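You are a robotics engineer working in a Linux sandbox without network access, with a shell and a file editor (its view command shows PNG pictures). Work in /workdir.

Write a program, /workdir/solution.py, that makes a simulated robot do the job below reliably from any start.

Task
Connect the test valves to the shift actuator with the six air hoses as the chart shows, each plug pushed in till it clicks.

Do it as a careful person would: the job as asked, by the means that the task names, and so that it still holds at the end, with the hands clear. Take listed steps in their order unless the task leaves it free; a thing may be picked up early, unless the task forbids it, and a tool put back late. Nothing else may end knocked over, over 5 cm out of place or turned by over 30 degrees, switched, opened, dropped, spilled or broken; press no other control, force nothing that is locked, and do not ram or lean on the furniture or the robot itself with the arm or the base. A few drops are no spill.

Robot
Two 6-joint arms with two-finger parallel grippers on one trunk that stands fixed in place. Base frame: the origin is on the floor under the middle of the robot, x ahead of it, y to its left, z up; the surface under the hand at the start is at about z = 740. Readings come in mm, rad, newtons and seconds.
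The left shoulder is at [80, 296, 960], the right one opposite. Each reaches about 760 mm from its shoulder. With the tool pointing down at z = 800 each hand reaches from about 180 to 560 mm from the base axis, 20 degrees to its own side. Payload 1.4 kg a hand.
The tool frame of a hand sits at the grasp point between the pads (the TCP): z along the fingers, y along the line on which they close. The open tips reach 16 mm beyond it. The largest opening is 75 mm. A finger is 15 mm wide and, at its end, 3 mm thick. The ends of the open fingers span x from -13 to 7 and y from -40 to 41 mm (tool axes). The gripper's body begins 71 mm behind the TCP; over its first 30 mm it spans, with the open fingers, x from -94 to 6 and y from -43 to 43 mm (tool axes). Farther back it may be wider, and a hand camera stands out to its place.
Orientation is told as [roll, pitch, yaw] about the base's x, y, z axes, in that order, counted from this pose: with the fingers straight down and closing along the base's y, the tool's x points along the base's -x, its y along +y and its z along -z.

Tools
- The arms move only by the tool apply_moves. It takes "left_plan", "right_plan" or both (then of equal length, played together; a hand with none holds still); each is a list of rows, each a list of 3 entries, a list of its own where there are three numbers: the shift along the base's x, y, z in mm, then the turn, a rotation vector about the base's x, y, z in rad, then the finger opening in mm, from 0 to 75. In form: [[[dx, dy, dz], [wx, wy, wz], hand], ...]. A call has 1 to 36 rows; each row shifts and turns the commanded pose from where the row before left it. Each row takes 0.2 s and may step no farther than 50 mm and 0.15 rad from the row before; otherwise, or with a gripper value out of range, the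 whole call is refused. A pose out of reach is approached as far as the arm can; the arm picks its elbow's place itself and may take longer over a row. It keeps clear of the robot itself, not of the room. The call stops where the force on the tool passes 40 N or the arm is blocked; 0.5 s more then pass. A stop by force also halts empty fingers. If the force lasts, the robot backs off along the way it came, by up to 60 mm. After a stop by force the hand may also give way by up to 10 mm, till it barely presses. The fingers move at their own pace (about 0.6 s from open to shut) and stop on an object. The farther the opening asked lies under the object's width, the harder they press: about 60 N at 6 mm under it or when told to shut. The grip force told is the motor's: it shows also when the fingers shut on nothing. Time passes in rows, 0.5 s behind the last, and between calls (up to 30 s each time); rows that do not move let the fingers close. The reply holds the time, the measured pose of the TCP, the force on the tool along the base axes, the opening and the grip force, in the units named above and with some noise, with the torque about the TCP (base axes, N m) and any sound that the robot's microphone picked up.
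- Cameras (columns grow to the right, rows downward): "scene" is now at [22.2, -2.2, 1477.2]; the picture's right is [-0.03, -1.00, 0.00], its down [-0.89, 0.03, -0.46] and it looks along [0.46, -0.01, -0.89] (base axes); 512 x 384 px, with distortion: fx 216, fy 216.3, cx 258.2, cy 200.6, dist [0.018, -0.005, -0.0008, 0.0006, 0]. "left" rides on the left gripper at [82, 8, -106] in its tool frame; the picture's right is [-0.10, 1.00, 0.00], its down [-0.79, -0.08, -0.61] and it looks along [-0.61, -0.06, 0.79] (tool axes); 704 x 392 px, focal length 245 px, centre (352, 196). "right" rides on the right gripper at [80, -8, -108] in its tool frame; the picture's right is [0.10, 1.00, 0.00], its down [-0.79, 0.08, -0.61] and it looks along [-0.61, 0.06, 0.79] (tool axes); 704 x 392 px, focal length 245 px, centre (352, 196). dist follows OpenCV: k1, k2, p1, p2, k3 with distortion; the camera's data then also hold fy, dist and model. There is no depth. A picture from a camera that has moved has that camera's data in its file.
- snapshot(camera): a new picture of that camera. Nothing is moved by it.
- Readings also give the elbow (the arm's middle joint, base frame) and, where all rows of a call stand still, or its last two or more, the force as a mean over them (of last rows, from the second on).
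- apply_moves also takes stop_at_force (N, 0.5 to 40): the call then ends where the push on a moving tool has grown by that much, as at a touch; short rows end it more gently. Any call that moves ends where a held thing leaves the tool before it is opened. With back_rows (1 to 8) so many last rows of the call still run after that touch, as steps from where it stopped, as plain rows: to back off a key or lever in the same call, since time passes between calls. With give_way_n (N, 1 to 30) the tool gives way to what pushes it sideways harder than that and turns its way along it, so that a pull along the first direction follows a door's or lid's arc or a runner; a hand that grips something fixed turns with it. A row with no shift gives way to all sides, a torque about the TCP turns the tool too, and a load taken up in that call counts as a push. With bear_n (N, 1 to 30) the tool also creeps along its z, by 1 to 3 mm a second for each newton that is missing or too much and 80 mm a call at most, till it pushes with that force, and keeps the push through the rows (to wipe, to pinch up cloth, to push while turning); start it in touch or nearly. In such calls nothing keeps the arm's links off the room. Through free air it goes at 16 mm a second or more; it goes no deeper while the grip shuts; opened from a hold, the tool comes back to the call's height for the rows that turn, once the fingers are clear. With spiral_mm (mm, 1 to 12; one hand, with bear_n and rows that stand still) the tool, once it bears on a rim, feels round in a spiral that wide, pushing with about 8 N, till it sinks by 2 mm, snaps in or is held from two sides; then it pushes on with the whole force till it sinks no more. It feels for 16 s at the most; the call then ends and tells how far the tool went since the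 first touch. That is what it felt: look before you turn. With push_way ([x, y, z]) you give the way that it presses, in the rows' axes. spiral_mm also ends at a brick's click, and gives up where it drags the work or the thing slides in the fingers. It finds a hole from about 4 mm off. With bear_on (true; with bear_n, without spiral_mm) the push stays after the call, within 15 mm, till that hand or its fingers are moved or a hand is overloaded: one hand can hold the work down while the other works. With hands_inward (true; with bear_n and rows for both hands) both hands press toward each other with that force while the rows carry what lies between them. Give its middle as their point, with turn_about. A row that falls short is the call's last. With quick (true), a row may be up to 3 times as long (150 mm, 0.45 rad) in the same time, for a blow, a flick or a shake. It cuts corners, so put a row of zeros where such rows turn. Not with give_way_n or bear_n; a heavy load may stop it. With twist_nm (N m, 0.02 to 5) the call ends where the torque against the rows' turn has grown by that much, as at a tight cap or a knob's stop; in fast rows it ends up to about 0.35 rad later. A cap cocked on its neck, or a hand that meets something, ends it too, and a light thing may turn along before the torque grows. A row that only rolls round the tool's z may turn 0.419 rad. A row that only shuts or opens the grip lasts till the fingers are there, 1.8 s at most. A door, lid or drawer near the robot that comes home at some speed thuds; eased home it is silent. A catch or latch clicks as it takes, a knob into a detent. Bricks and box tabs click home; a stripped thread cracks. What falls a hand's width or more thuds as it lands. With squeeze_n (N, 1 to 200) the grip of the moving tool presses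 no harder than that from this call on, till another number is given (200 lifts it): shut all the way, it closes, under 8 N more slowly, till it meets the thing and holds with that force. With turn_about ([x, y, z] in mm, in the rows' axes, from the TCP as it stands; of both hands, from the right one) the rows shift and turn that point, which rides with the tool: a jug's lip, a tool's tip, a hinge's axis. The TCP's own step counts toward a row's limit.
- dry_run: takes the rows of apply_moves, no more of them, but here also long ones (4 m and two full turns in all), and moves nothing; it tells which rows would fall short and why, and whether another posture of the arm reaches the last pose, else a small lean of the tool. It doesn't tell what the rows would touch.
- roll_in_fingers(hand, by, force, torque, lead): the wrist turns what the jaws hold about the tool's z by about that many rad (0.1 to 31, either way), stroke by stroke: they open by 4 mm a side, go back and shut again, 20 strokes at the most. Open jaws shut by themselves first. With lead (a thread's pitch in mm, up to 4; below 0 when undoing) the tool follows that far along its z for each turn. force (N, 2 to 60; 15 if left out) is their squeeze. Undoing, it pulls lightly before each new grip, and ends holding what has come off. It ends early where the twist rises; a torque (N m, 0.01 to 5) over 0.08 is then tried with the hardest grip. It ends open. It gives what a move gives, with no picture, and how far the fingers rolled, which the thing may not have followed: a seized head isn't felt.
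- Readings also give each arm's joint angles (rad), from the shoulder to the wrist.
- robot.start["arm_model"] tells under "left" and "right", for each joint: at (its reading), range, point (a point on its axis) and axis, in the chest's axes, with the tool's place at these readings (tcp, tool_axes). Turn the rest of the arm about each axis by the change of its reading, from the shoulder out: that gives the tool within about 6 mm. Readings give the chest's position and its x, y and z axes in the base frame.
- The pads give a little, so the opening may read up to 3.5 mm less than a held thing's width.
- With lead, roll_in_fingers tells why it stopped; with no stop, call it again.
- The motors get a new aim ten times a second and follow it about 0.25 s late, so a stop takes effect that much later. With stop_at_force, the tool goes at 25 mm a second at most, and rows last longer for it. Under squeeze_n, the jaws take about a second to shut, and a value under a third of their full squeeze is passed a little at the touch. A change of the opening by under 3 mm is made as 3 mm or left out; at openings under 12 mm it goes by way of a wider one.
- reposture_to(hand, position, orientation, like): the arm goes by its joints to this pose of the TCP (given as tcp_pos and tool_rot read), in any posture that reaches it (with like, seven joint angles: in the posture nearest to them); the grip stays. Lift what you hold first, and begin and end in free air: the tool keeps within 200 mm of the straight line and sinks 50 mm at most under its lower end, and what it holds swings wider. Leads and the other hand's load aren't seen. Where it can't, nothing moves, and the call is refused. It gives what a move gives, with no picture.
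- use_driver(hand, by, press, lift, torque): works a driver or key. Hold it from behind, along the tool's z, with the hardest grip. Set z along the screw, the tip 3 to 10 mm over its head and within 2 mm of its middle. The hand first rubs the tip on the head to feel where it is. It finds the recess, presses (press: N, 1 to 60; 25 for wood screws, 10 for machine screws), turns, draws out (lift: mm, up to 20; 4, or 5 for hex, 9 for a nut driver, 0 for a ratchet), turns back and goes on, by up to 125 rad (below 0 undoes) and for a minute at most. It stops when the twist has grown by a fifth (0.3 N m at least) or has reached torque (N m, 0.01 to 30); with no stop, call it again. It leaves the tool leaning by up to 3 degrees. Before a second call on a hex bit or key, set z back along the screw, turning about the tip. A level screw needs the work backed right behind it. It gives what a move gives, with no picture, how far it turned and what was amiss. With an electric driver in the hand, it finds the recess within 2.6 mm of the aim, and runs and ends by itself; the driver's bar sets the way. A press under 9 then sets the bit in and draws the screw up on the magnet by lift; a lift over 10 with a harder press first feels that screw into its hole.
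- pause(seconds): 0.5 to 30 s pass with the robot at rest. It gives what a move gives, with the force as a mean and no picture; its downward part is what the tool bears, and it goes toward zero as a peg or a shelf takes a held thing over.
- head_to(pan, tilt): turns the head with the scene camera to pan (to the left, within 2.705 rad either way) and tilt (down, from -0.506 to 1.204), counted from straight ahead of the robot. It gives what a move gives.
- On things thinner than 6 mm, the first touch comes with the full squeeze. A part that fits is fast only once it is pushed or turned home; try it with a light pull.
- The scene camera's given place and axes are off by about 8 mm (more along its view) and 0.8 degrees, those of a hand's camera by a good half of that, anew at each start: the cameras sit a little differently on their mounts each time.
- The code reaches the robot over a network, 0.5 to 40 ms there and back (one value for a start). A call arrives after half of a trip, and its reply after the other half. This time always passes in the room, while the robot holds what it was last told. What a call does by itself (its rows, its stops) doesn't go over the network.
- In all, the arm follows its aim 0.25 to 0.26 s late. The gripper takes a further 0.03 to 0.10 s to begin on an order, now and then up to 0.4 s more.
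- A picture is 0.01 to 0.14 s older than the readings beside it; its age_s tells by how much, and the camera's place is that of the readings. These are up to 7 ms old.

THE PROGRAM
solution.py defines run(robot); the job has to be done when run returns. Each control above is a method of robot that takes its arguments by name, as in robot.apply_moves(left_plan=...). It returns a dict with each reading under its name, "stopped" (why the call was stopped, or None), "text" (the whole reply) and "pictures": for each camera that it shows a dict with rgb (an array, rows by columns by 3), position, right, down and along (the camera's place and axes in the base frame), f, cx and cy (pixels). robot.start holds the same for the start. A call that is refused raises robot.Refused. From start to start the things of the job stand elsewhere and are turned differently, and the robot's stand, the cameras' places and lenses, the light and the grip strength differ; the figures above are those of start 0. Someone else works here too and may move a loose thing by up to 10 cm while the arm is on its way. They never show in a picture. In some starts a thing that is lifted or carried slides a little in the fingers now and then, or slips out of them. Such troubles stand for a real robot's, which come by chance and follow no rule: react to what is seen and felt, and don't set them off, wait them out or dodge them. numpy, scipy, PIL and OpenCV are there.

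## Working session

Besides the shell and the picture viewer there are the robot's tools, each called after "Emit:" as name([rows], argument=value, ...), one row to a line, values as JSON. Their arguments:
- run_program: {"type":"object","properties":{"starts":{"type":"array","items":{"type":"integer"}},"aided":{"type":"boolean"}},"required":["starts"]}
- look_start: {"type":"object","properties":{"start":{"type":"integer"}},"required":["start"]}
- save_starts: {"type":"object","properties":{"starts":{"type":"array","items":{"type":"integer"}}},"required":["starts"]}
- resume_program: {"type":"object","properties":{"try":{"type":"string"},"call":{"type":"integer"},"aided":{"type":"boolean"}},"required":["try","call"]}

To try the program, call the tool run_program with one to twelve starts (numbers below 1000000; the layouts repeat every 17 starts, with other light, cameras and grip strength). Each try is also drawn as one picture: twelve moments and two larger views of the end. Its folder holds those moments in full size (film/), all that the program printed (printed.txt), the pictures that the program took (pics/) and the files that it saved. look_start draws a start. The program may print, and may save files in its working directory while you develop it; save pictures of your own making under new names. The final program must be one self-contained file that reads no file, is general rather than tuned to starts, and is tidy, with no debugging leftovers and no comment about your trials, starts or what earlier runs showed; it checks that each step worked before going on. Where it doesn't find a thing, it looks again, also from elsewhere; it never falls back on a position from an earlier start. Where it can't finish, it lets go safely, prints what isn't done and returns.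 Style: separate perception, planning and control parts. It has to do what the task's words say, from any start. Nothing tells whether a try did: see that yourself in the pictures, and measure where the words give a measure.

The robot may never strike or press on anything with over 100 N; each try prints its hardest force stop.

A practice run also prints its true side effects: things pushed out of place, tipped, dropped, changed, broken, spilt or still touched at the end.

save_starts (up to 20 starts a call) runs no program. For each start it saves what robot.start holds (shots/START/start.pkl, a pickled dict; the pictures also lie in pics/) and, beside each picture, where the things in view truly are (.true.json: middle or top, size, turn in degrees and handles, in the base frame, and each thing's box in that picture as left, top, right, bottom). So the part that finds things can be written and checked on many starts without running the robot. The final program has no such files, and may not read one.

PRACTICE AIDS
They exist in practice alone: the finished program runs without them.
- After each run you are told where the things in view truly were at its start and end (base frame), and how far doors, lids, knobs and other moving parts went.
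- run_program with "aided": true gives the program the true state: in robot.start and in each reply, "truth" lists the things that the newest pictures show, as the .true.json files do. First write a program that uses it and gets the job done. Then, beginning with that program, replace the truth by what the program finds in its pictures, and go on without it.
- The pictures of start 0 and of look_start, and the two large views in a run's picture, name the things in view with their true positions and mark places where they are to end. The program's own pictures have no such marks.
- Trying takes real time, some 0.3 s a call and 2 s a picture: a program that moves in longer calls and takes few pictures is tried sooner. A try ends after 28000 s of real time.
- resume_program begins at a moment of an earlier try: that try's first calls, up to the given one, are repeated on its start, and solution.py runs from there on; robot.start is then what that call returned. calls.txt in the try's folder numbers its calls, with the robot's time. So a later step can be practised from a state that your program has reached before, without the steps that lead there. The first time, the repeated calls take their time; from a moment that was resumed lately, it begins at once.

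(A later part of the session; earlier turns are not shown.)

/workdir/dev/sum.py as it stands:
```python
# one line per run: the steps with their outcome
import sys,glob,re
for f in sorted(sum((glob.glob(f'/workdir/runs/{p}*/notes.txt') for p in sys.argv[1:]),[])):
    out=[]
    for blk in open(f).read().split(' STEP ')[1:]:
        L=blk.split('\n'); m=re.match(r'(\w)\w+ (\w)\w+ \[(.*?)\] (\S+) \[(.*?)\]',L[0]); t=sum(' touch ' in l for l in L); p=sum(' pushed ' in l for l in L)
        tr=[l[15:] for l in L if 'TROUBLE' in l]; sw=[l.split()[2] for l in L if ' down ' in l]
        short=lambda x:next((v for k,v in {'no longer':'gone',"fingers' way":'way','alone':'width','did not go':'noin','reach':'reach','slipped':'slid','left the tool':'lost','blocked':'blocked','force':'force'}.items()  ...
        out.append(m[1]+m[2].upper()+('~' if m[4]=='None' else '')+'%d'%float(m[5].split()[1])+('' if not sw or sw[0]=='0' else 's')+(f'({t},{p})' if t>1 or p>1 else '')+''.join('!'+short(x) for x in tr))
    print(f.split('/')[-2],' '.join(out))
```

Emit:
run_program(starts=[2,4,5,9], aided=true)

```text
start 2: the program crashed; ended at 654 s after 371 calls; force stops 0; side effects: none; picture: runs/026_start2/film.png
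truly, at the start (base frame, mm): blue air hose middle [301.0, 136.0, 744.0]; blue hose plug middle [421.0, 216.0, 748.0], turned -70.0 degrees; blue hose plug middle [420.0, 137.0, 748.0], turned -70.0 degrees; green air hose middle [287.0, -45.0, 744.0]; green hose plug middle [420.0, -29.0, 748.0], turned -98.0 degrees; green hose plug middle [406.0, -103.0, 748.0], turned -101.0 degrees; red air hose middle [341.0, 315.0, 743.0]; red hose plug middle [469.0, 355.0, 748.0], turned -90.0 degrees; red hose plug middle [469.0, 275.0, 748.0], turned -90.0 degrees; yellow air hose middle [348.0, -102.0, 743.0]; yellow hose plug middle [477.0, -67.0, 748.0], turned -93.0 degrees; yellow hose plug middle [474.0, -147.0, 748.0], turned -93.0 degrees; white air hose middle [307.0, 48.0, 744.0]; white hose plug middle [429.0, 91.0, 748.0], turned -86.0 degrees; white hose plug middle [440.0, 15.0, 748.0], turned -90.0 degrees; orange air hose middle [275.0, -233.0, 743.0]
truly, at the end (base frame, mm): blue air hose middle [423.0, 79.0, 759.0]; blue hose plug middle [508.0, 250.0, 780.0], turned -90.0 degrees; blue hose plug middle [508.0, -51.0, 780.0], turned -90.0 degrees; green air hose middle [425.0, 33.0, 764.0]; green hose plug middle [508.0, 210.0, 780.0], turned -89.0 degrees; green hose plug middle [508.0, -131.0, 780.0], turned -90.0 degrees; red air hose middle [407.0, 34.0, 766.0]; red hose plug middle [508.0, -89.0, 780.0], turned -91.0 degrees; red hose plug middle [508.0, 170.0, 780.0], turned -90.0 degrees; yellow air hose middle [423.0, -45.0, 761.0]; yellow hose plug middle [508.0, 130.0, 780.0], turned -89.0 degrees; yellow hose plug middle [508.0, -211.0, 780.0], turned -90.0 degrees; white air hose middle [430.0, -65.0, 766.0]; white hose plug middle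 [508.0, 90.0, 780.0], turned -90.0 degrees; white hose plug middle [508.0, -249.0, 780.0], turned -91.0 degrees; orange air hose middle [338.0, -181.0, 749.0]
10 seated {('right', -169.0): 13}
Traceback (most recent call last):
  File "solution.py", line 1370, in run
    dump(robot)  #dev
    ~~~~^^^^^^^
  File "solution.py", line 118, in dump
    _pickle.dump((robot.start, out), open("log.pkl", "wb"))
    ~~~~~~~~~~~~^^^^^^^^^^^^^^^^^^^^^^^^^^^^^^^^^^^^^^^^^^^
_pickle.PicklingError: Can't pickle <class '<run_path>.Layout'>: import of module '<run_path>' failed

start 4: the program crashed; ended at 721 s after 430 calls; force stops 0; side effects: none; picture: runs/026_start4/film.png
truly, at the start (base frame, mm): blue air hose middle [331.0, 97.0, 743.0]; blue hose plug middle [459.0, 135.0, 748.0], turned -91.0 degrees; blue hose plug middle [457.0, 55.0, 748.0], turned -91.0 degrees; green air hose middle [343.0, -78.0, 743.0]; green hose plug middle [464.0, -22.0, 748.0], turned -82.0 degrees; green hose plug middle [474.0, -101.0, 748.0], turned -82.0 degrees; red air hose middle [263.0, 339.0, 743.0]; red hose plug middle [396.0, 346.0, 748.0], turned -105.0 degrees; red hose plug middle [376.0, 268.0, 748.0], turned -104.0 degrees; yellow air hose middle [314.0, -198.0, 743.0]; yellow hose plug middle [436.0, -145.0, 748.0], turned -84.0 degrees; yellow hose plug middle [444.0, -225.0, 748.0], turned -84.0 degrees; white air hose middle [333.0, 153.0, 744.0]; white hose plug middle [466.0, 171.0, 748.0], turned -101.0 degrees; white hose plug middle [451.0, 92.0, 748.0], turned -100.0 degrees; orange air hose middle [329.0, -353.0, 743.0]
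truly, at the end (base frame, mm): blue air hose middle [409.0, 99.0, 757.0]; blue hose plug middle [508.0, 250.0, 780.0], turned -90.0 degrees; blue hose plug middle [508.0, -51.0, 780.0], turned -90.0 degrees; green air hose middle [424.0, 38.0, 760.0]; green hose plug middle [508.0, 210.0, 780.0], turned -90.0 degrees; green hose plug middle [508.0, -131.0, 780.0], turned -90.0 degrees; red air hose middle [409.0, 43.0, 771.0]; red hose plug middle [508.0, -89.0, 780.0], turned -91.0 degrees; red hose plug middle [508.0, 170.0, 780.0], turned -90.0 degrees; yellow air hose middle [423.0, -40.0, 759.0]; yellow hose plug middle [508.0, 130.0, 780.0], turned -90.0 degrees; yellow hose plug middle [508.0, -211.0, 780.0], turned -90.0 degrees; white air hose middle [424.0, -77.0, 759.0]; white hose plug middle [508.0, 90.0, 780.0], turned -90.0 degrees; white hose plug middle [508.0, -249.0, 780.0], turned -90.0 degrees; orange air hose middle [329.0, -353.0, 743.0]
10 seated {('right', -169.0): 12}
Traceback (most recent call last):
  File "solution.py", line 1370, in run
    dump(robot)  #dev
    ~~~~^^^^^^^
  File "solution.py", line 118, in dump
    _pickle.dump((robot.start, out), open("log.pkl", "wb"))
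    ~~~~~~~~~~~~^^^^^^^^^^^^^^^^^^^^^^^^^^^^^^^^^^^^^^^^^^^
_pickle.PicklingError: Can't pickle <class '<run_path>.Layout'>: import of module '<run_path>' failed

start 5: the program crashed; ended at 1031 s after 578 calls; force stops 0; side effects: none; picture: runs/026_start5/film.png
truly, at the start (base frame, mm): blue air hose middle [285.0, 169.0, 744.0]; blue hose plug middle [411.0, 215.0, 748.0], turned -87.0 degrees; blue hose plug middle [414.0, 137.0, 748.0], turned -91.0 degrees; green air hose middle [321.0, -82.0, 743.0]; green hose plug middle [446.0, -33.0, 748.0], turned -86.0 degrees; green hose plug middle [451.0, -113.0, 748.0], turned -86.0 degrees; red air hose middle [361.0, 373.0, 743.0]; red hose plug middle [494.0, 358.0, 748.0], turned -114.0 degrees; red hose plug middle [461.0, 285.0, 748.0], turned -114.0 degrees; yellow air hose middle [301.0, -200.0, 743.0]; yellow hose plug middle [427.0, -155.0, 748.0], turned -87.0 degrees; yellow hose plug middle [430.0, -235.0, 748.0], turned -87.0 degrees; white air hose middle [287.0, 75.0, 744.0]; white hose plug middle [420.0, 87.0, 748.0], turned -99.0 degrees; white hose plug middle [404.0, 9.0, 748.0], turned -101.0 degrees; orange air hose middle [308.0, -355.0, 743.0]
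truly, at the end (base frame, mm): blue air hose middle [391.0, 142.0, 751.0]; blue hose plug middle [508.0, 250.0, 780.0], turned -90.0 degrees; blue hose plug middle [498.0, 86.0, 749.0], turned -58.0 degrees; green air hose middle [425.0, 38.0, 758.0]; green hose plug middle [508.0, 210.0, 780.0], turned -90.0 degrees; green hose plug middle [508.0, -131.0, 780.0], turned -90.0 degrees; red air hose middle [425.0, 46.0, 763.0]; red hose plug middle [508.0, -89.0, 780.0], turned -91.0 degrees; red hose plug middle [508.0, 170.0, 780.0], turned -89.0 degrees; yellow air hose middle [395.0, -119.0, 755.0]; yellow hose plug middle [493.0, 24.0, 750.0], turned -75.0 degrees; yellow hose plug middle [508.0, -211.0, 780.0], turned -90.0 degrees; white air hose middle [432.0, -73.0, 760.0]; white hose plug middle [508.0, 90.0, 780.0], turned -90.0 degrees; white hose plug middle [508.0, -249.0, 780.0], turned -91.0 degrees; orange air hose middle [409.0, -61.0, 769.0]
10 seated {('right', -51.0): 4, ('left', -51.0): 4, ('left', 130.0): 3, ('right', 130.0): 1}
Traceback (most recent call last):
  File "solution.py", line 1370, in run
    dump(robot)  #dev
    ~~~~^^^^^^^
  File "solution.py", line 118, in dump
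    _pickle.dump((robot.start, out), open("log.pkl", "wb"))
    ~~~~~~~~~~~~^^^^^^^^^^^^^^^^^^^^^^^^^^^^^^^^^^^^^^^^^^^
_pickle.PicklingError: Can't pickle <class '<run_path>.Layout'>: import of module '<run_path>' failed

start 9: the program crashed; ended at 1070 s after 616 calls; force stops 0; side effects: none; picture: runs/026_start9/film.png
truly, at the start (base frame, mm): blue air hose middle [343.0, 183.0, 743.0]; blue hose plug middle [469.0, 228.0, 748.0], turned -88.0 degrees; blue hose plug middle [472.0, 148.0, 748.0], turned -88.0 degrees; green air hose middle [341.0, -52.0, 743.0]; green hose plug middle [473.0, -30.0, 748.0], turned -98.0 degrees; green hose plug middle [462.0, -109.0, 748.0], turned -98.0 degrees; red air hose middle [266.0, 193.0, 744.0]; red hose plug middle [377.0, 267.0, 748.0], turned -73.0 degrees; red hose plug middle [399.0, 191.0, 748.0], turned -73.0 degrees; yellow air hose middle [256.0, -230.0, 743.0]; yellow hose plug middle [354.0, -140.0, 748.0], turned -65.0 degrees; yellow hose plug middle [389.0, -212.0, 748.0], turned -65.0 degrees; white air hose middle [277.0, 69.0, 743.0]; white hose plug middle [410.0, 82.0, 748.0], turned -102.0 degrees; white hose plug middle [393.0, 3.0, 748.0], turned -102.0 degrees; orange air hose middle [332.0, -340.0, 743.0]
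truly, at the end (base frame, mm): blue air hose middle [409.0, 100.0, 757.0]; blue hose plug middle [508.0, 250.0, 780.0], turned -90.0 degrees; blue hose plug middle [508.0, -51.0, 780.0], turned -90.0 degrees; green air hose middle [424.0, 37.0, 759.0]; green hose plug middle [508.0, 210.0, 780.0], turned -89.0 degrees; green hose plug middle [508.0, -131.0, 780.0], turned -91.0 degrees; red air hose middle [400.0, 39.0, 756.0]; red hose plug middle [508.0, 170.0, 780.0], turned -89.0 degrees; red hose plug middle [508.0, -89.0, 780.0], turned -90.0 degrees; yellow air hose middle [384.0, -73.0, 758.0]; yellow hose plug middle [350.0, 63.0, 750.0], turned -11.0 degrees; yellow hose plug middle [508.0, -211.0, 780.0], turned -90.0 degrees; white air hose middle [423.0, -77.0, 758.0]; white hose plug middle [508.0, 90.0, 780.0], turned -90.0 degrees; white hose plug middle [508.0, -249.0, 780.0], turned -91.0 degrees; orange air hose middle [411.0, -48.0, 766.0]
11 seated {('left', 130.0): 6}
Traceback (most recent call last):
  File "solution.py", line 1370, in run
    dump(robot)  #dev
    ~~~~^^^^^^^
  File "solution.py", line 118, in dump
    _pickle.dump((robot.start, out), open("log.pkl", "wb"))
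    ~~~~~~~~~~~~^^^^^^^^^^^^^^^^^^^^^^^^^^^^^^^^^^^^^^^^^^^
_pickle.PicklingError: Can't pickle <class '<run_path>.Layout'>: import of module '<run_path>' failed
```

```bash
cd /workdir; python dev/sum.py 026
```

```text
026_start2 rY-211 rG-131 lW90 lB~0 lG210 lY130 rB-51 lR170 rO-169!lost lR-89 lB250 rO-169!gone rW-249 rO-169!gone rO-169!gone rO-169!gone rO-169!gone rO-169!gone rO-169!gone rO-169!gone rO-169!gone rO-169!gone rO-169!gone rO-169!gone
026_start4 rG-131 rG~-110 lB-51 rY-211(2,1) lW~30 lW90(2,1) lB250 lG210(1,2) rY130s lR170 rW-249 lR-89 rO-169!gone rO-169!gone rO-169!gone rO-169!gone rO-169!gone rO-169!gone rO-169!gone rO-169!gone rO-169!gone rO-169!gone rO-169!gone rO-169!gone
026_start5 rY-211(5,1) lW90 rG-131 lB250 rW-249 lG210 rB-51!width lR170 lR-89 lB-51s!way rY~10s lY~10 rO-169 lB-51s!slid rO50 rB-51!way lY130(6,0)!noin lY130s(1,3)!noin lB-51s!width rB-51s!width lB-51s!way rB-51s!width rY130s(1,3)!noin lY130(1,3)!noin
026_start9 lB250 lW90 rW-249 rG-131 lG210 rR-89 lB-51 lR170(4,1) rY-211 rY~10 lY130(6,0)!noin rO-169(2,1) lY130s(1,3)!noin rO50 lY~60s lY~60 lY~60 lY~60 lY130(6,0)!noin lY~60s lY130(1,3)!noin lY130s!width lY130s(1,3)!noin lY~60
```

```bash
cd /workdir && sed -i '/LOG.append(("layout"/d' src/d_plan.py && ls runs/026_start4/pics | tail -8 | tr '\n' ' '; python - <<'E'
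import cv2,glob,numpy as np
ims=[]
for r in ('026_start4','026_start2'):
    f=sorted(glob.glob(f'/workdir/runs/{r}/pics/*right.png'))[-3:-1]; ims.append(np.hstack([cv2.imread(x) for x in f]))
cv2.imwrite('/workdir/v/m.png',np.vstack(ims))
E
tail -12 runs/026_start4/notes.txt | cut -c1-200;  grep -B12 "left the tool" runs/026_start2/notes.txt | grep -v " look \| loose" | cut -c1-200
```

```text
467_right.json 467_right.png 469_right.json 469_right.png 473_left.json 473_left.png 474_right.json 474_right.png  700.5 STEP right orange [ -76.2 -293. ] -169.00 [ -17. -169.] (0.55, 0, False)
 704.8 look 640 (11, array([ 1.5,  2. ,  0.6, -0.2,  0.1,  0.3]))
 704.8 TROUBLE the plug is no longer where it was
 710.5 look 646 (13, array([-0.2,  0.1,  0.2, -0. ,  0. , -0. ]))
 710.5 look 647 (14, array([-1.8, -2. , -0.1,  0.2, -0.1, -0.3]))
 710.5 loose 0 [('orange', [-76, -293], 6, 0.8, None), ('orange', [-63, -372], 8, 0.78, None)]
 710.5 plan 8.21 Ol-169 Or50
 710.5 STEP right orange [ -76.3 -292.8] -169.00 [ -17. -169.] (0.55, 0, False)
 714.5 look 652 (12, array([ 1.4,  1.8, -0.6, -0.1, -0.1,  0.3]))
 714.5 TROUBLE the plug is no longer where it was
 720.3 look 658 (13, array([ 0.1,  0.1,  0.3, -0. ,  0. , -0. ]))
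 720.3 look 659 (14, array([-1.6, -2. , -0.3,  0.1,  0.1, -0.3]))
 382.9 approach [-0.7  0.3  0.4] [ 1.7 -2.6  2.1  0.8  1.8  3.2]
 382.9 held 1.00 tip [  -3.6 -169.1   41.6] axis [ 0.6 -0. ] grip [-4.7 -0.7 14.5] None F [-4.2 -0.7  0.9] 14.40 0
 385.2 touch (0, 0) [ 0.  -0.1  0.1] [   1.6 -169.3   38.7]
 386.5 held 0.98 tip [   4.3 -168.9   38.2] axis [ 0.3 -1.2] grip [-4.7 -0.6 13.9] None F [-13.4  -1.9   2.8] 14.40 0
 389.2 approach [-7.4 -2.1 -1.9] [ 2.9 -5.1  5.9 27.3  5.2  5.7]
 389.2 held 0.96 tip [   7.1 -169.2   43.2] axis [-0.4  1.5] grip [-4.9 -0.9 17.7] None F [-1.4 -0.6 -1.7] 14.40 0
 392.0 approach [-10.4  -1.1  -1.3] [  5.9 -12.   10.4  35.5  -0.6   0.5]
 392.0 held 0.89 tip [   7.3 -169.1   43.9] axis [-0.5  1.9] grip [-4.9 -0.9 18.3] None F [ 0.2 -0.5 -3.4] 14.40 0
 394.0 TROUBLE stopped in row 4 (right hand): the held thing left the tool; the commanded pose is now the measured one
```

View /workdir/v/m.png

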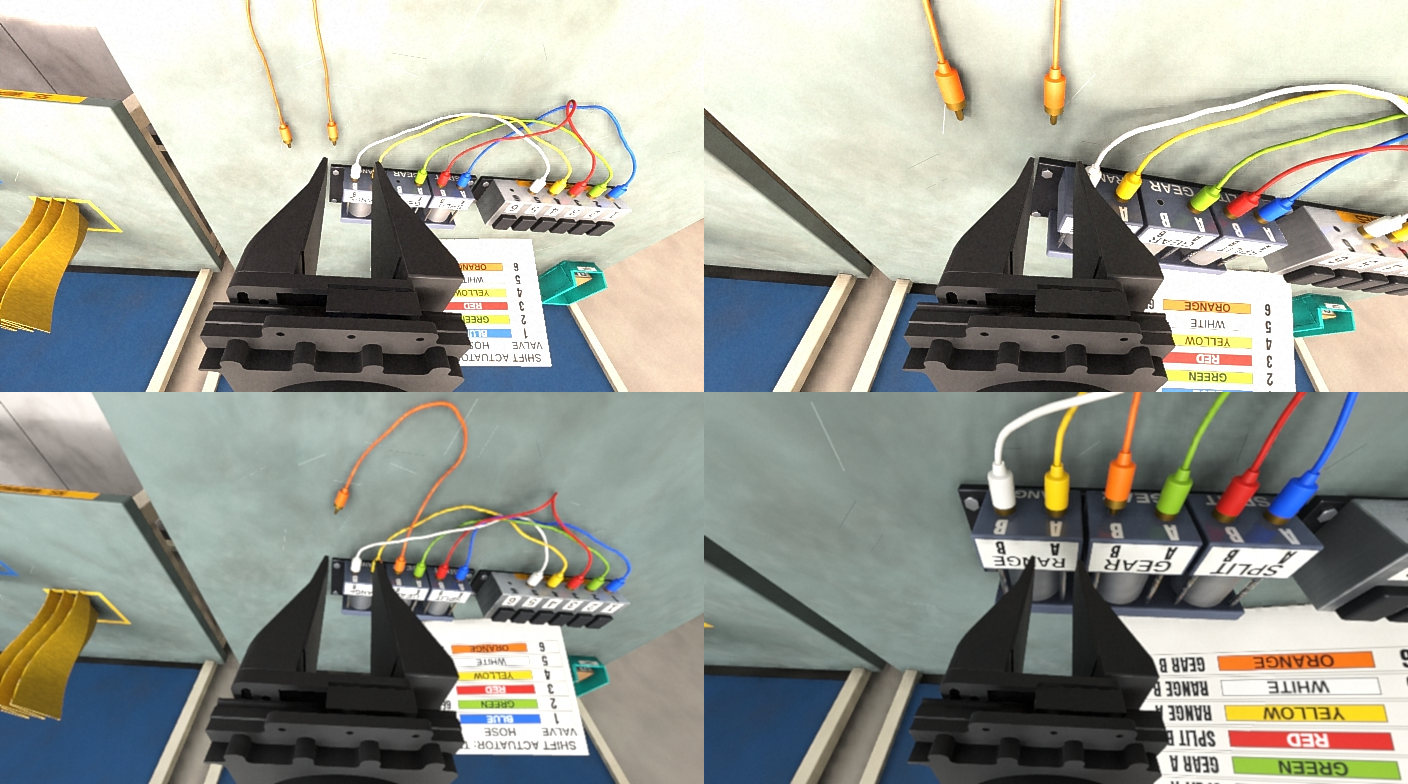

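```bash
cd /workdir && wc -l src/*.py && cat src/a_head.py src/b_face.py
```

```text
  100 src/a_head.py
  217 src/b_face.py
  248 src/c_plug.py
  286 src/d_plan.py
  232 src/e_arm.py
  166 src/f_hand.py
   99 src/g_job.py
 1348 total
"""Connects the test valves to the shift actuator with six air hoses, as the chart shows.

Lengths are in mm, angles in rad, poses are 4x4 matrices in the base frame unless named otherwise.
The rig's frame lies on the table under the socket faces, midway between the two blocks:
x points into the sockets, y to the left, z up.
"""
import math
import random
from collections import Counter
from contextlib import suppress
from dataclasses import dataclass
from functools import cache
from typing import NamedTuple

import cv2
import numpy as np
from scipy import ndimage
from scipy.spatial.transform import Rotation

# ======================================================================================
# Geometry
# ======================================================================================

HANDS = ("left", "right")
SIDE = {"left": 1, "right": -1}
TOOL_DOWN = np.diag([-1.0, 1.0, -1.0])
TABLE_Z = 740.0

VALVES = {1: 250.0, 2: 210.0, 3: 170.0, 4: 130.0, 5: 90.0, 6: 50.0}
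PORTS = {"SPLIT A": -51.0, "SPLIT B": -89.0, "GEAR A": -131.0, "GEAR B": -169.0,
         "RANGE A": -211.0, "RANGE B": -249.0}
SOCKET_Z = 40.0
RIG_HALF_WIDTH = 292.0


def unit(v):
    return np.asarray(v, float) / np.linalg.norm(v)


def turn(rotvec):
    return cv2.Rodrigues(np.asarray(rotvec, float))[0]


def rotvec_of(matrix):
    return Rotation.from_matrix(matrix).as_rotvec()


def pose(axes=np.eye(3), point=(0, 0, 0)):
    result = np.eye(4)
    result[:3, :3], result[:3, 3] = axes, point
    return result


def inverse(frame):
    return pose(frame[:3, :3].T, -frame[:3, :3].T @ frame[:3, 3])


def carry(frame, points):
    return np.asarray(points, float) @ frame[:3, :3].T + frame[:3, 3]


def nudged(frame, step):
    """The frame shifted by step[:3] and turned about its own origin by step[3:], in its parent's axes."""
    return pose(turn(step[3:]) @ frame[:3, :3], frame[:3, 3] + step[:3])


def step_between(start, end):
    return np.r_[end[:3, 3] - start[:3, 3], rotvec_of(end[:3, :3] @ start[:3, :3].T)]


def shifted(frame, x=0.0, y=0.0, z=0.0):
    return pose(frame[:3, :3], frame[:3, 3] + [x, y, z])


def tool_at(point, pitch, yaw=0.0):
    """A tool pose with the fingers raised forward from straight down by `pitch`."""
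    return pose(turn([0, 0, yaw]) @ turn([0, -pitch, 0]) @ TOOL_DOWN, point)


def wrap(angle):
    return (angle + np.pi) % (2 * np.pi) - np.pi


def robust_fit(misfit, start, spread, outlier, centre=None, rounds=6):
    """Gauss-Newton fit. misfit(x) is in standard deviations and counts less beyond `outlier`;
    x is drawn toward `centre` within `spread`. Returns x and the information matrix of the data."""
    x = np.array(start, float)
    spread = np.asarray(spread, float)
    centre = x.copy() if centre is None else centre
    for _ in range(rounds):
        error = misfit(x)
        slopes = np.array([(misfit(x + d) - error) / d.sum() for d in np.diag(spread * 1e-3)]).T
        weighted = slopes.T / (1 + (error / outlier) ** 2)
        information = weighted @ slopes
        change = np.linalg.solve(information + np.diag(spread ** -2), weighted @ error + (x - centre) / spread ** 2)
        x -= change
        if np.max(np.abs(change / spread)) < 1e-3:
            break
    return x, information


# ======================================================================================
# Perception
# ======================================================================================

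class Picture:
    """A camera picture with the pose of its camera (x right, y down, z along the view)."""

    def __init__(self, data):
        self.rgb = np.ascontiguousarray(data["rgb"][..., :3])
        self.gray = cv2.cvtColor(self.rgb, cv2.COLOR_RGB2GRAY).astype(np.float32)
        self.focal = np.array([data["f"], data.get("fy", data["f"])])
        self.centre = np.array([data["cx"], data["cy"]]) - 0.5
        self.radial = np.array(data.get("dist", (0, 0)), float)[:2]
        axes = np.array([data["right"], data["down"], data["along"]], float).T
        self.camera = pose(Rotation.from_matrix(axes).as_matrix(), data["position"])

    def pixels(self, points, camera=None):
        """Where points show; those behind the camera land far outside the picture."""
        local = carry(inverse(self.camera if camera is None else camera), points)
        flat = local[..., :2] / np.maximum(local[..., 2:], 1e-3)
        if self.radial.any():
            square = np.minimum((flat ** 2).sum(-1, keepdims=True), 3.0)
            flat = flat * (1 + self.radial[0] * square + self.radial[1] * square ** 2)
        return flat * self.focal + self.centre

    def rays(self, pixels):
        """Directions of view in the camera's axes, for a lens without distortion."""
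        flat = (np.asarray(pixels, float) - self.centre) / self.focal
        return np.concatenate([flat, np.ones_like(flat[..., :1])], -1)

    def holds(self, pixels, margin=0):
        height, width = self.gray.shape
        return ((pixels > margin) & (pixels < [width - 1 - margin, height - 1 - margin])).all(-1)


def sample(image, pixels, outside=0.0):
    at = np.clip(pixels, -1e4, 1e4).astype(np.float32)
    return cv2.remap(image, at[..., 0], at[..., 1], cv2.INTER_LINEAR, borderValue=(outside,) * 4)


def lettering(text, width, height, stroke):
    """The text as an ink map that just fills width by height pixels."""
    sheet = np.zeros((200, 120 * len(text) + 100), np.uint8)
    cv2.putText(sheet, text, (30, 150), cv2.FONT_HERSHEY_SIMPLEX, 4, 255, stroke, cv2.LINE_AA)
    x, y, w, h = cv2.boundingRect(sheet)
    return cv2.resize(sheet[y:y + h, x:x + w], (width, height), interpolation=cv2.INTER_AREA) / np.float32(255)


def peak_offset(before, at, after):
    return 0.5 * (before - after) / min(before - 2 * at + after, -1e-9)


@dataclass
class FaceFix:
    """A camera's pose in the rig's frame, as found from the socket faces."""
    camera: np.ndarray
    information: np.ndarray
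    marks: int
    score: float


class FaceTracker:
    """Finds a hand camera's pose from the holes and the lettering on the two socket faces."""

    SCALE, LEFT, TOP = 2.0, 320.0, 92.0
    WORDS = (("TEST", 203.2, 162.3, 13.0, 24.7), ("VALVES", 157.6, 96.8, 13.0, 24.7),
             ("SPLIT", -44.3, -95.6, 12.6, 25.8), ("GEAR", -124.2, -175.7, 12.6, 25.8),
             ("RANGE", -204.6, -255.4, 14.0, 24.4))

    def __init__(self):
        self.sockets = [*VALVES.values(), *PORTS.values()]
        self.drawing = cv2.GaussianBlur(self._draw(), (0, 0), 1.0)
        self.marks = [(y, SOCKET_Z, 7, 7) for y in self.sockets] + [(y, 60.5, 7, 8.5) for y in self.sockets]
        self.marks += [(y, 19, 11, 7) for y in (193, 172, 148, 128, 107, -57, -83, -137, -163, -217, -243)]

    def _draw(self):
        fine = 4 * self.SCALE
        sheet = np.full((int(110 * fine), int(640 * fine)), 110, np.float32)

        def box(left, right, low, high):
            return sheet[round((self.TOP - high) * fine):round((self.TOP - low) * fine),
                         round((self.LEFT - left) * fine):round((self.LEFT - right) * fine)]

        def write(text, area, tone, stroke):
            area += (tone - area) * lettering(text, *area.shape[::-1], stroke)

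        box(292, -292, 4, 11)[:] = box(-33, -267, 11, 70)[:] = 25
        box(274, 26, 11, 70)[:] = 150
        for middle in (-70, -150, -230):
            box(middle + 37, middle - 37, 11, 70)[:] = 80
        for y, name in zip(self.sockets, "123456ABABAB"):
            cv2.circle(sheet, (round((self.LEFT - y) * fine), round((self.TOP - SOCKET_Z) * fine)),
                       round(3.4 * fine), 25, -1)
            half = 3.0 if name == "1" else 4.2
            write(name, box(y + half, y - half, 52.4, 68.0), 30 if y > 0 else 200, 26)
        for text, *area in self.WORDS:
            write(text, box(*area), 40 if area[0] > 0 else 190, 18)
        return cv2.resize(sheet, None, fx=0.25, fy=0.25, interpolation=cv2.INTER_AREA)

    def _to_picture(self, picture, camera, scale, border=0):
        """Homography from the pixels of a flat view of the faces to those of the picture."""
        lens = np.diag([*picture.focal, 1.0])
        lens[:2, 2] = picture.centre
        plane = np.array([[0, 0, 0], [-1 / scale, 0, self.LEFT + border - 0.5 / scale],
                          [0, -1 / scale, self.TOP + border - 0.5 / scale]])
        plane[:, 2] -= camera[:3, 3]
        return lens @ camera[:3, :3].T @ plane

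    def _flat_view(self, picture, camera, scale, border=0):
        size = (int((640 + 2 * border) * scale), int((110 + 2 * border) * scale))
        return cv2.warpPerspective(picture.gray, self._to_picture(picture, camera, scale, border), size,
                                   flags=cv2.INTER_LINEAR | cv2.WARP_INVERSE_MAP, borderValue=-1e4)

    def _in_sight(self, camera, y):
        sight = np.array([0, y, SOCKET_Z]) - camera[:3, 3]
        return sight[0] > 0.3 * np.linalg.norm(sight) and sight @ camera[:3, 2] > 30

    def _guesses(self, picture, camera, reach, count):
        """Poses that each bring one socket's whole column onto a likely match, with that socket's y."""
        view = self._flat_view(picture, camera, 1.0, reach)
        view[view < 0] = 100
        drawing = cv2.resize(self.drawing, None, fx=1 / self.SCALE, fy=1 / self.SCALE, interpolation=cv2.INTER_AREA)
        found = []
        for y in filter(lambda y: self._in_sight(camera, y), self.sockets):
            column, row = int(self.LEFT - y - 16), int(self.TOP - 68)
            scores = cv2.matchTemplate(view[row:row + 56 + 2 * reach, column:column + 32 + 2 * reach],
                                       drawing[row:row + 56, column:column + 32], cv2.TM_CCOEFF_NORMED)
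            for _ in range(2):
                _, score, _, (u, v) = cv2.minMaxLoc(scores)
                cv2.circle(scores, (u, v), 12, -1, -1)
                wanted = np.array([0, y, SOCKET_Z]) - camera[:3, 3]
                seen = wanted - [0, u - reach, v - reach]
                found.append((score, y, nudged(camera, np.r_[0, 0, 0, np.cross(unit(seen), unit(wanted))])))
        return [(guess, y) for _, y, guess in sorted(found, key=lambda f: -f[0])[:count]]

    def _match(self, picture, camera, search, near, within):
        """The marks that show within `search` mm of their places: points, pixels and scores."""
        view = self._flat_view(picture, camera, self.SCALE)
        to_picture = self._to_picture(picture, camera, self.SCALE)
        pad = int(search * self.SCALE)
        points, pixels, scores = [], [], []
        for y, z, half_width, half_height in self.marks:
            u0, u1, v0, v1 = (round(c * self.SCALE) for c in (self.LEFT - y - half_width, self.LEFT - y + half_width,
                                                              self.TOP - z - half_height, self.TOP - z + half_height))
            window = view[v0 - pad:v1 + pad, u0 - pad:u1 + pad]
            if abs(y - near) > within or not self._in_sight(camera, y) or window.min() < 0:
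                continue
            match = cv2.matchTemplate(window, self.drawing[v0:v1, u0:u1], cv2.TM_CCOEFF_NORMED)
            _, score, _, (u, v) = cv2.minMaxLoc(match)
            if score > 0.6 and 0 < u < 2 * pad and 0 < v < 2 * pad:
                spot = to_picture @ [(u0 + u1 - 1) / 2 + u - pad + peak_offset(*match[v, u - 1:u + 2]),
                                     (v0 + v1 - 1) / 2 + v - pad + peak_offset(*match[v - 1:v + 2, u]), 1]
                points.append((0, y, z))
                pixels.append(spot[:2] / spot[2])
                scores.append(score)
        return np.array(points, float), np.array(pixels), np.array(scores)

    def _grow(self, picture, expected, spread, camera, near):
        """Fits the pose to the marks round one socket, then to more and more of them."""
        for search, within in ((5, 50), (5, 100), (4, 200), (3, 700), (2, 700)):
            points, pixels, scores = self._match(picture, camera, search, near, within)
            if len(points) < 2:
                continue
            noise = (0.15 + 1.2 * (1 - scores))[:, None] * (search / 2)
            step, information = robust_fit(
                lambda s: ((picture.pixels(points, nudged(expected, s)) - pixels) / noise).ravel(),
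                step_between(expected, camera), spread, 2.0, centre=np.zeros(6))
            camera = nudged(expected, step)
        if len(points) < 5:
            return None
        good = np.linalg.norm(picture.pixels(points, camera) - pixels, axis=1) < 1.0
        return FaceFix(camera, information, int(good.sum()), float((scores[good] ** 3).sum()))

    def locate(self, picture, expected, settled):
        """The camera's pose in the rig's frame or None; `settled` tells that `expected` is good to a few mm."""
        spread = np.repeat([4.0, 0.015] if settled else [12.0, 0.06], 3)
        guesses = self._guesses(picture, expected, *((12, 3) if settled else (50, 8)))
        fixes = [self._grow(picture, expected, spread, guess, y) for guess, y in guesses]
        best = max(filter(None, fixes), key=lambda fix: fix.score, default=None)
        return best if best and best.marks >= (8 if settled else 14) else None


FINGER_END = np.array([10.0, 38.5, 14.5])


def nominal_mount(hand):
    """The hand camera's pose in the tool frame, as built."""
    place = np.array([80.0, 8.0 * SIDE[hand], -108.0])
    along, right = unit(-place), unit([-0.1 * SIDE[hand], 1, 0])
    return pose(np.array([right, np.cross(along, right), along]).T, place)


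def find_mount(hand, pictures):
    """The hand camera's pose in the tool frame, from the wide open fingers, which stay dark in all pictures."""
    zoom, top, left = 4, 105, 235
    brightest = np.max([picture.gray for picture in pictures], 0)[top:top + 115, left:left + 234]
    brightest = cv2.resize(brightest, None, fx=zoom, fy=zoom, interpolation=cv2.INTER_CUBIC)
    dark = np.percentile(brightest, 4)
    blobs, _ = ndimage.label(brightest < dark + 0.4 * (np.median(brightest[:30 * zoom]) - dark))
    ends = []
    for roots in np.array_split(blobs[-1], 2):
        if not roots.any():
            return None
        rows, columns = np.nonzero(blobs == np.bincount(roots[roots > 0]).argmax())
        end = rows < rows.min() + 2.5 * zoom
        ends.append((np.array([columns[end].mean(), rows[end].mean()]) + 0.5) / zoom - 0.5 + [left, top])
    mount, points = nominal_mount(hand), FINGER_END * [[1, -1, 1], [1, 1, 1]]

    def misfit(shift):
        return (pictures[0].pixels(points, nudged(mount, np.r_[shift, 0, 0, 0])) - ends).ravel()

    shift, _ = robust_fit(misfit, np.zeros(3), [20] * 3, 100)
    if np.abs(misfit(shift)).max() > 2.5 or np.linalg.norm(shift) > 25:
        return None
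    return nudged(mount, np.r_[shift, 0, 0, 0])
```

```bash
cd /workdir && cat src/c_plug.py
```

```text
# A plug's frame lies in the middle of its coloured body, with x toward the tip.
NOTHING, BRASS, PAINT = range(3)
PLUG_TIP, PLUG_RADIUS, STEM = 31.0, 8.0, 14.0
PLUG_PARTS = np.array([(17, 30, 2.5, BRASS), (11, 17, 7.8, BRASS), (-10.3, 11, 7.8, PAINT),
                       (-18, -10.3, 3.8, PAINT), (-45, -18, 2, PAINT)])


def plug_stuff(eye, points):
    """What of a plug is seen from `eye` toward the points, all in the plug's frame."""
    rays = (points - eye)[:, None]
    back, front, radius, stuff = PLUG_PARTS.T
    square = (rays[..., 1:] ** 2).sum(-1)
    nearest = -(rays[..., 1:] @ eye[1:]) / square
    depth = nearest ** 2 - (eye[1:] @ eye[1:] - radius ** 2) / square
    half = np.sqrt(np.maximum(depth, 0))
    ends = (np.array([back, front])[:, None] - eye[0]) / (rays[..., 0] + 1e-9)
    enter, leave = np.maximum(nearest - half, ends.min(0)), np.minimum(nearest + half, ends.max(0))
    enter[enter >= leave] = np.inf
    return np.where(np.isfinite(enter.min(1)), stuff[enter.argmin(1)], NOTHING).astype(int)


PLUG_SIDES = np.array([(x, 2.5) for x in range(19, 29, 2)] + [(x, 7.9) for x in range(-9, 17, 2)]
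                      + [(-14, 3.7), (-16, 3.7)])
PLUG_RIMS = np.array([(17, 8.0), (11, 8.0), (-10.4, 7.7)])
CLOSE_RIMS = np.array([(x, PLUG_RADIUS, side * angle) for side in (-1, 1) for x, arc in (
    (16.7, (0.45, 1.0, 4)), (10.5, (0.1, 1.25, 7)), (-10.0, (1.3, 2.6, 8))) for angle in np.linspace(*arc)])
PLUG_TOP = np.stack(np.broadcast_arrays(*np.meshgrid(np.arange(-9.0, 9), np.arange(-5.0, 6)), 6), -1)
PLUG_FLANKS = np.stack(np.broadcast_arrays(*np.meshgrid(np.arange(-18.0, 14), [-14, -12, 12, 14]), 4), -1)


def on_cylinders(eye, x, radius, angle, lengthwise=False):
    """Points on a plug's edges, `angle` round from the side that faces the eye, and directions across them."""
    sine, cosine = np.sin(angle + np.arctan2(eye[1], eye[2])), np.cos(angle + np.arctan2(eye[1], eye[2]))
    points = np.stack([x, radius * sine, radius * cosine], 1)
    along = np.where(np.reshape(lengthwise, (-1, 1)), [1, 0, 0], np.stack([0 * x, cosine, -sine], 1))
    normals = np.cross(along, points - eye)
    return points, normals / np.linalg.norm(normals, axis=1, keepdims=True)


def plug_outline(eye):
    """Points on the edges that show from `eye`, their outward directions, and the stuff inside and outside."""
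    away = max(np.hypot(eye[1], eye[2]), 9.0)
    edges = [(x, radius, angle, 0) for x, radius in PLUG_RIMS for angle in np.linspace(-np.pi, np.pi, 33)[1:]]
    edges += [(x, radius, side * np.arccos(radius / away), 1) for x, radius in PLUG_SIDES for side in (-1, 1)]
    x, radius, angle, lengthwise = np.array(edges).T
    points, normals = on_cylinders(eye, x, radius, angle, lengthwise)
    inner, close, outer, beyond = (plug_stuff(eye, points + k * normals) for k in (-1.2, -0.4, 0.4, 1.2))
    keep = (close != outer) & (close == inner) & (outer == beyond) & ~((x == 17) & (np.abs(angle) < 0.3))
    normals[inner < outer] *= -1
    return points[keep], normals[keep], np.maximum(inner, outer)[keep], np.minimum(inner, outer)[keep]


def strongest_edges(steps, slopes, weights=1.0):
    """For each row of slopes, taken between the steps, where the steepest one lies and how steep it is."""
    best = (slopes * weights)[:, 1:-1].argmax(1) + 1
    around = np.take_along_axis(slopes, best[:, None] + [-1, 0, 1], 1)
    return steps[best + 1] + 0.5 * np.clip([peak_offset(*three) for three in around], -1, 1), np.maximum(around[:, 1], 0)


COLOURS = ("blue", "green", "red", "yellow", "white", "orange")
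# Mixes of red, green and blue in which each stuff is brighter than what lies round it, also in the shade.
TINTS = {"blue": (-1, 0, 1), "green": (-0.5, 1, -0.5), "red": (1, -1, 0), "yellow": (0, 1, -1),
         "white": (0, 0, 1), "orange": (1, -1, 0), "brass": (1, 0, -1)}


def colour_maps(rgb):
    """For each colour and for brass, how much each pixel looks like it. Brass is duller than its neighbours."""
    hue, saturation, value = cv2.split(cv2.cvtColor(rgb / 255, cv2.COLOR_RGB2HSV))
    hue = (hue + 60) % 360 - 60
    pale = saturation < 0.25
    usual = float(np.median(np.r_[value[:len(value) // 2][pale[:len(value) // 2]], 1.0]))
    bare = (pale & (np.abs(value - usual) < 0.25 * usual)).astype(np.float32)
    table = (cv2.blur(bare * value, (71, 71)) + 0.05 * usual) / (cv2.blur(bare, (71, 71)) + 0.05)
    bright = (value - table) / np.clip(1.02 - table, 0.02, 0.35 * table + 0.02)
    vivid = np.clip((saturation - 0.25) / 0.25, 0, 1) * np.clip((value - 0.1) / 0.1, 0, 1)
    shine = np.clip(bright - 0.5, 0, 1)
    bands = {"red": (-15, 11), "orange": (14, 32 + 8 * shine), "brass": (32 + 8 * shine, 46 - 4 * shine),
             "yellow": (46 - 4 * shine, 64), "green": (66, 100), "blue": (200, 240)}
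    maps = {name: vivid * np.clip(np.minimum(hue - low, high - hue) / 3 + 0.5, 0, 1)
            for name, (low, high) in bands.items()}
    return dict(maps, white=(1 - vivid) * np.clip(bright, 0, 1))


def behind_blocks(eye, points):
    """Whether the blocks stand on these points or between them and the eye."""
    bounds = (np.array([[-3, -275, -1], [140, 275, 86]]) - eye) / (points[..., None, :] - eye + 1e-9)
    return bounds.min(-2).max(-1) < np.minimum(bounds.max(-2).min(-1), 1)


TABLE_GRID = np.stack(np.broadcast_arrays(*np.meshgrid(np.arange(-350, 150, 3.0), np.arange(-600, 600, 3.0)),
                                          PLUG_RADIUS), -1)


class Cover(NamedTuple):
    """A hose that lies across a plug, `at` mm ahead of its middle."""
    colour: str
    at: float


@dataclass(eq=False)
class Sighting:
    colour: str
    plug: np.ndarray
    score: float = 1.0
    cover: Cover | None = None


class PlugSight:
    """Finds plugs in one picture. `camera` is the camera's pose in the frame that the plugs are given in."""

    def __init__(self, picture, camera):
        self.picture, self.camera = picture, camera
        self.rgb = picture.rgb.astype(np.float32)
        self.maps = colour_maps(self.rgb)

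    def _outline(self, plug):
        """The outline's points, pixels, outward pixel steps for one mm, and the stuff inside and outside."""
        camera = inverse(plug) @ self.camera
        points, normals, inner, outer = plug_outline(camera[:3, 3])
        pixels = self.picture.pixels(points, camera)
        return points, pixels, self.picture.pixels(points + normals, camera) - pixels, inner, outer

    def _contrast(self, colour, inside, outside, inner, outer):
        """How well the colours at these pixels, a row for each point of the outline, match the plug's."""
        paint, brass = (sample(self.maps[name], inside) - sample(self.maps[name], outside) for name in (colour, "brass"))
        return np.where((inner == BRASS)[:, None], brass, np.where((outer == BRASS)[:, None], (paint - brass) / 2, paint))

    def slide(self, colour, plug, reach):
        """The best match of the outline within `reach` mm across the view: its score and the plug's pose."""
        _, pixels, out, inner, outer = self._outline(plug)
        depth = carry(inverse(self.camera), plug[:3, 3])[2]
        if depth < 40:
            return -1.0, plug
        steps = np.arange(-reach, reach + 0.1, 1.5 if reach > 3 else 1.0)
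        shifts = np.stack(np.meshgrid(steps, steps), -1).reshape(-1, 2)
        spots = pixels[:, None] + shifts * self.picture.focal / depth
        scores = self._contrast(colour, spots - 1.8 * out[:, None], spots + 1.8 * out[:, None], inner, outer).mean(0)
        return scores.max(), nudged(plug, np.r_[self.camera[:3, :2] @ shifts[scores.argmax()], 0, 0, 0])

    def _drawn_to(self, edges, across, noise, points, plug, expected, spread):
        """The pose that brings the points onto the edges. `spread` bounds its step from `expected`, in its axes."""
        def misfit(step):
            moved = self.picture.pixels(points, inverse(expected @ nudged(np.eye(4), step)) @ self.camera)
            return ((moved - edges) * across).sum(1) / noise

        step, _ = robust_fit(misfit, step_between(np.eye(4), inverse(expected) @ plug), spread, 1.5, np.zeros(6), 4)
        return expected @ nudged(np.eye(4), step)

    def on_table(self, colour, plug):
        """The score and pose of a plug that lies on the table about where `plug` shows."""
        eye = self.camera[:3, 3]
        ray = plug[:3, 3] - eye
        plug = level = lying_at(eye + ray * (PLUG_RADIUS - eye[2]) / min(ray[2], -1.0), heading_of(plug))
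        for search in (3.0, 2.0, 1.5):
            points, pixels, out, inner, outer = self._outline(plug)
            across = out / np.linalg.norm(out, axis=1, keepdims=True)
            steps = np.arange(-search - 1, search + 1.1, 0.5)
            spots = pixels[:, None] + steps[:, None] * across[:, None]
            shades = sample(self.rgb, spots)
            fitting = self._contrast(colour, spots - 1.5 * across[:, None], spots + 1.5 * across[:, None], inner, outer)
            offsets, slopes = strongest_edges(steps, np.linalg.norm(shades[:, 2:] - shades[:, :-2], axis=-1),
                                              0.3 + np.maximum(fitting[:, 1:-1], 0))
            plug = self._drawn_to(pixels + offsets[:, None] * across, across, (0.25 + 6 / (slopes + 0.1)) * search / 1.5,
                                  points, plug, level, [8, 8, 0.7, 0.001, 0.01, 0.3])
        return self.slide(colour, plug, 0)[0], plug

    def _rims(self, plug):
        """The points, pixels and outward directions of the rims that show from close behind."""
        camera = inverse(plug) @ self.camera
        points, normals = on_cylinders(camera[:3, 3], *CLOSE_RIMS.T)
        normals *= np.sign((normals * points)[:, 1:].sum(1, keepdims=True))
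        pixels = self.picture.pixels(points, camera)
        out = self.picture.pixels(points + normals, camera) - pixels
        return points, pixels, out / np.linalg.norm(out, axis=1, keepdims=True)

    def close_up(self, colour, expected, reach):
        """The score and pose of a plug between the fingers, within `reach` pixels of where it is expected.
        The view from behind tells little of its tilt and its place along its axis, so these are kept."""
        brass, paint = (np.maximum(self.rgb @ np.float32(TINTS[name]), 0) for name in ("brass", colour))

        def tint(spots):
            return np.where(CLOSE_RIMS[:, :1] > 15, sample(brass, spots), sample(paint, spots))

        _, pixels, out = self._rims(expected)
        shifts = np.stack(np.meshgrid(*(np.arange(-r, r + 1.0) for r in reach)), -1).reshape(-1, 2)
        inside, outside = (tint((pixels + k * out)[:, None] + shifts) for k in (-1.5, 1.5))
        scores = np.clip((inside - outside) / (inside + outside + 20) / 0.4, -1, 1).mean(0)
        shift = shifts[scores.argmax()] / self.picture.focal * carry(inverse(self.camera), expected[:3, 3])[2]
        plug = nudged(expected, np.r_[self.camera[:3, :2] @ shift, 0, 0, 0])
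        for search in (2.0, 1.5):
            points, pixels, out = self._rims(plug)
            steps = np.arange(-search - 1, search + 1.1, 0.5)
            tints = tint(pixels[:, None] + steps[:, None] * out[:, None])
            offsets, slopes = strongest_edges(steps, tints[:, :-2] - tints[:, 2:])
            plug = self._drawn_to(pixels + offsets[:, None] * out, out, 0.25 + 3 / (slopes + 0.1),
                                  points, plug, expected, [0.1, 4, 4, 0.001, 0.005, 0.02])
        return scores.max(), plug

    def cover(self, colour, plug):
        """The hose of another colour that shows both on this plug and beside it, or None."""
        on, beside = (self.picture.pixels(carry(plug, points), self.camera) for points in (PLUG_TOP, PLUG_FLANKS))
        share, other = max((min(sample(self.maps[other], on).mean(), 2 * sample(self.maps[other], beside).mean()), other)
                           for other in COLOURS if other != colour)
        return Cover(other, np.average(PLUG_TOP[..., 0], weights=sample(self.maps[other], on))) if share > 0.05 else None

    def find_lying(self, colour, near=None):
        """The plugs of this colour that show whole on the table, or on the part of it near a point."""
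        blobs = cv2.blur(sample(self.maps[colour], self.picture.pixels(TABLE_GRID, self.camera)), (5, 5))
        blobs[behind_blocks(self.camera[:3, 3], TABLE_GRID)] = 0
        if near is not None:
            blobs[np.linalg.norm(TABLE_GRID - near, axis=-1) > 130] = 0
        found = []
        for _ in range(8):
            _, strength, _, (u, v) = cv2.minMaxLoc(blobs)
            if strength < 0.42:
                break
            cv2.circle(blobs, (u, v), 6, 0, -1)
            trials = [self.slide(colour, lying_at(TABLE_GRID[v, u], heading), 7.5)
                      for heading in np.linspace(-np.pi, np.pi, 24, endpoint=False)]
            score, plug = max(trials, key=lambda trial: trial[0])
            if score > 0.25:
                score, plug = self.on_table(colour, plug)
                if score > 0.35 and self.picture.holds(self._outline(plug)[1]).all():
                    found.append(Sighting(colour, plug, score, self.cover(colour, plug)))
        return distinct(found)


def lying_at(point, heading):
    return pose(turn([0, 0, heading]), [point[0], point[1], PLUG_RADIUS])


def heading_of(plug):
    return np.arctan2(plug[1, 0], plug[0, 0])


def apart(one, other):
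    return np.linalg.norm(one[:3, 3] - other[:3, 3])


def distinct(sightings):
    """The best sighting of each plug, the clearest first."""
    kept = []
    for sighting in sorted(sightings, key=lambda sighting: -sighting.score):
        if all(apart(sighting.plug, other.plug) > (20 if sighting.colour == other.colour else 12) for other in kept):
            kept.append(sighting)
    return kept
```

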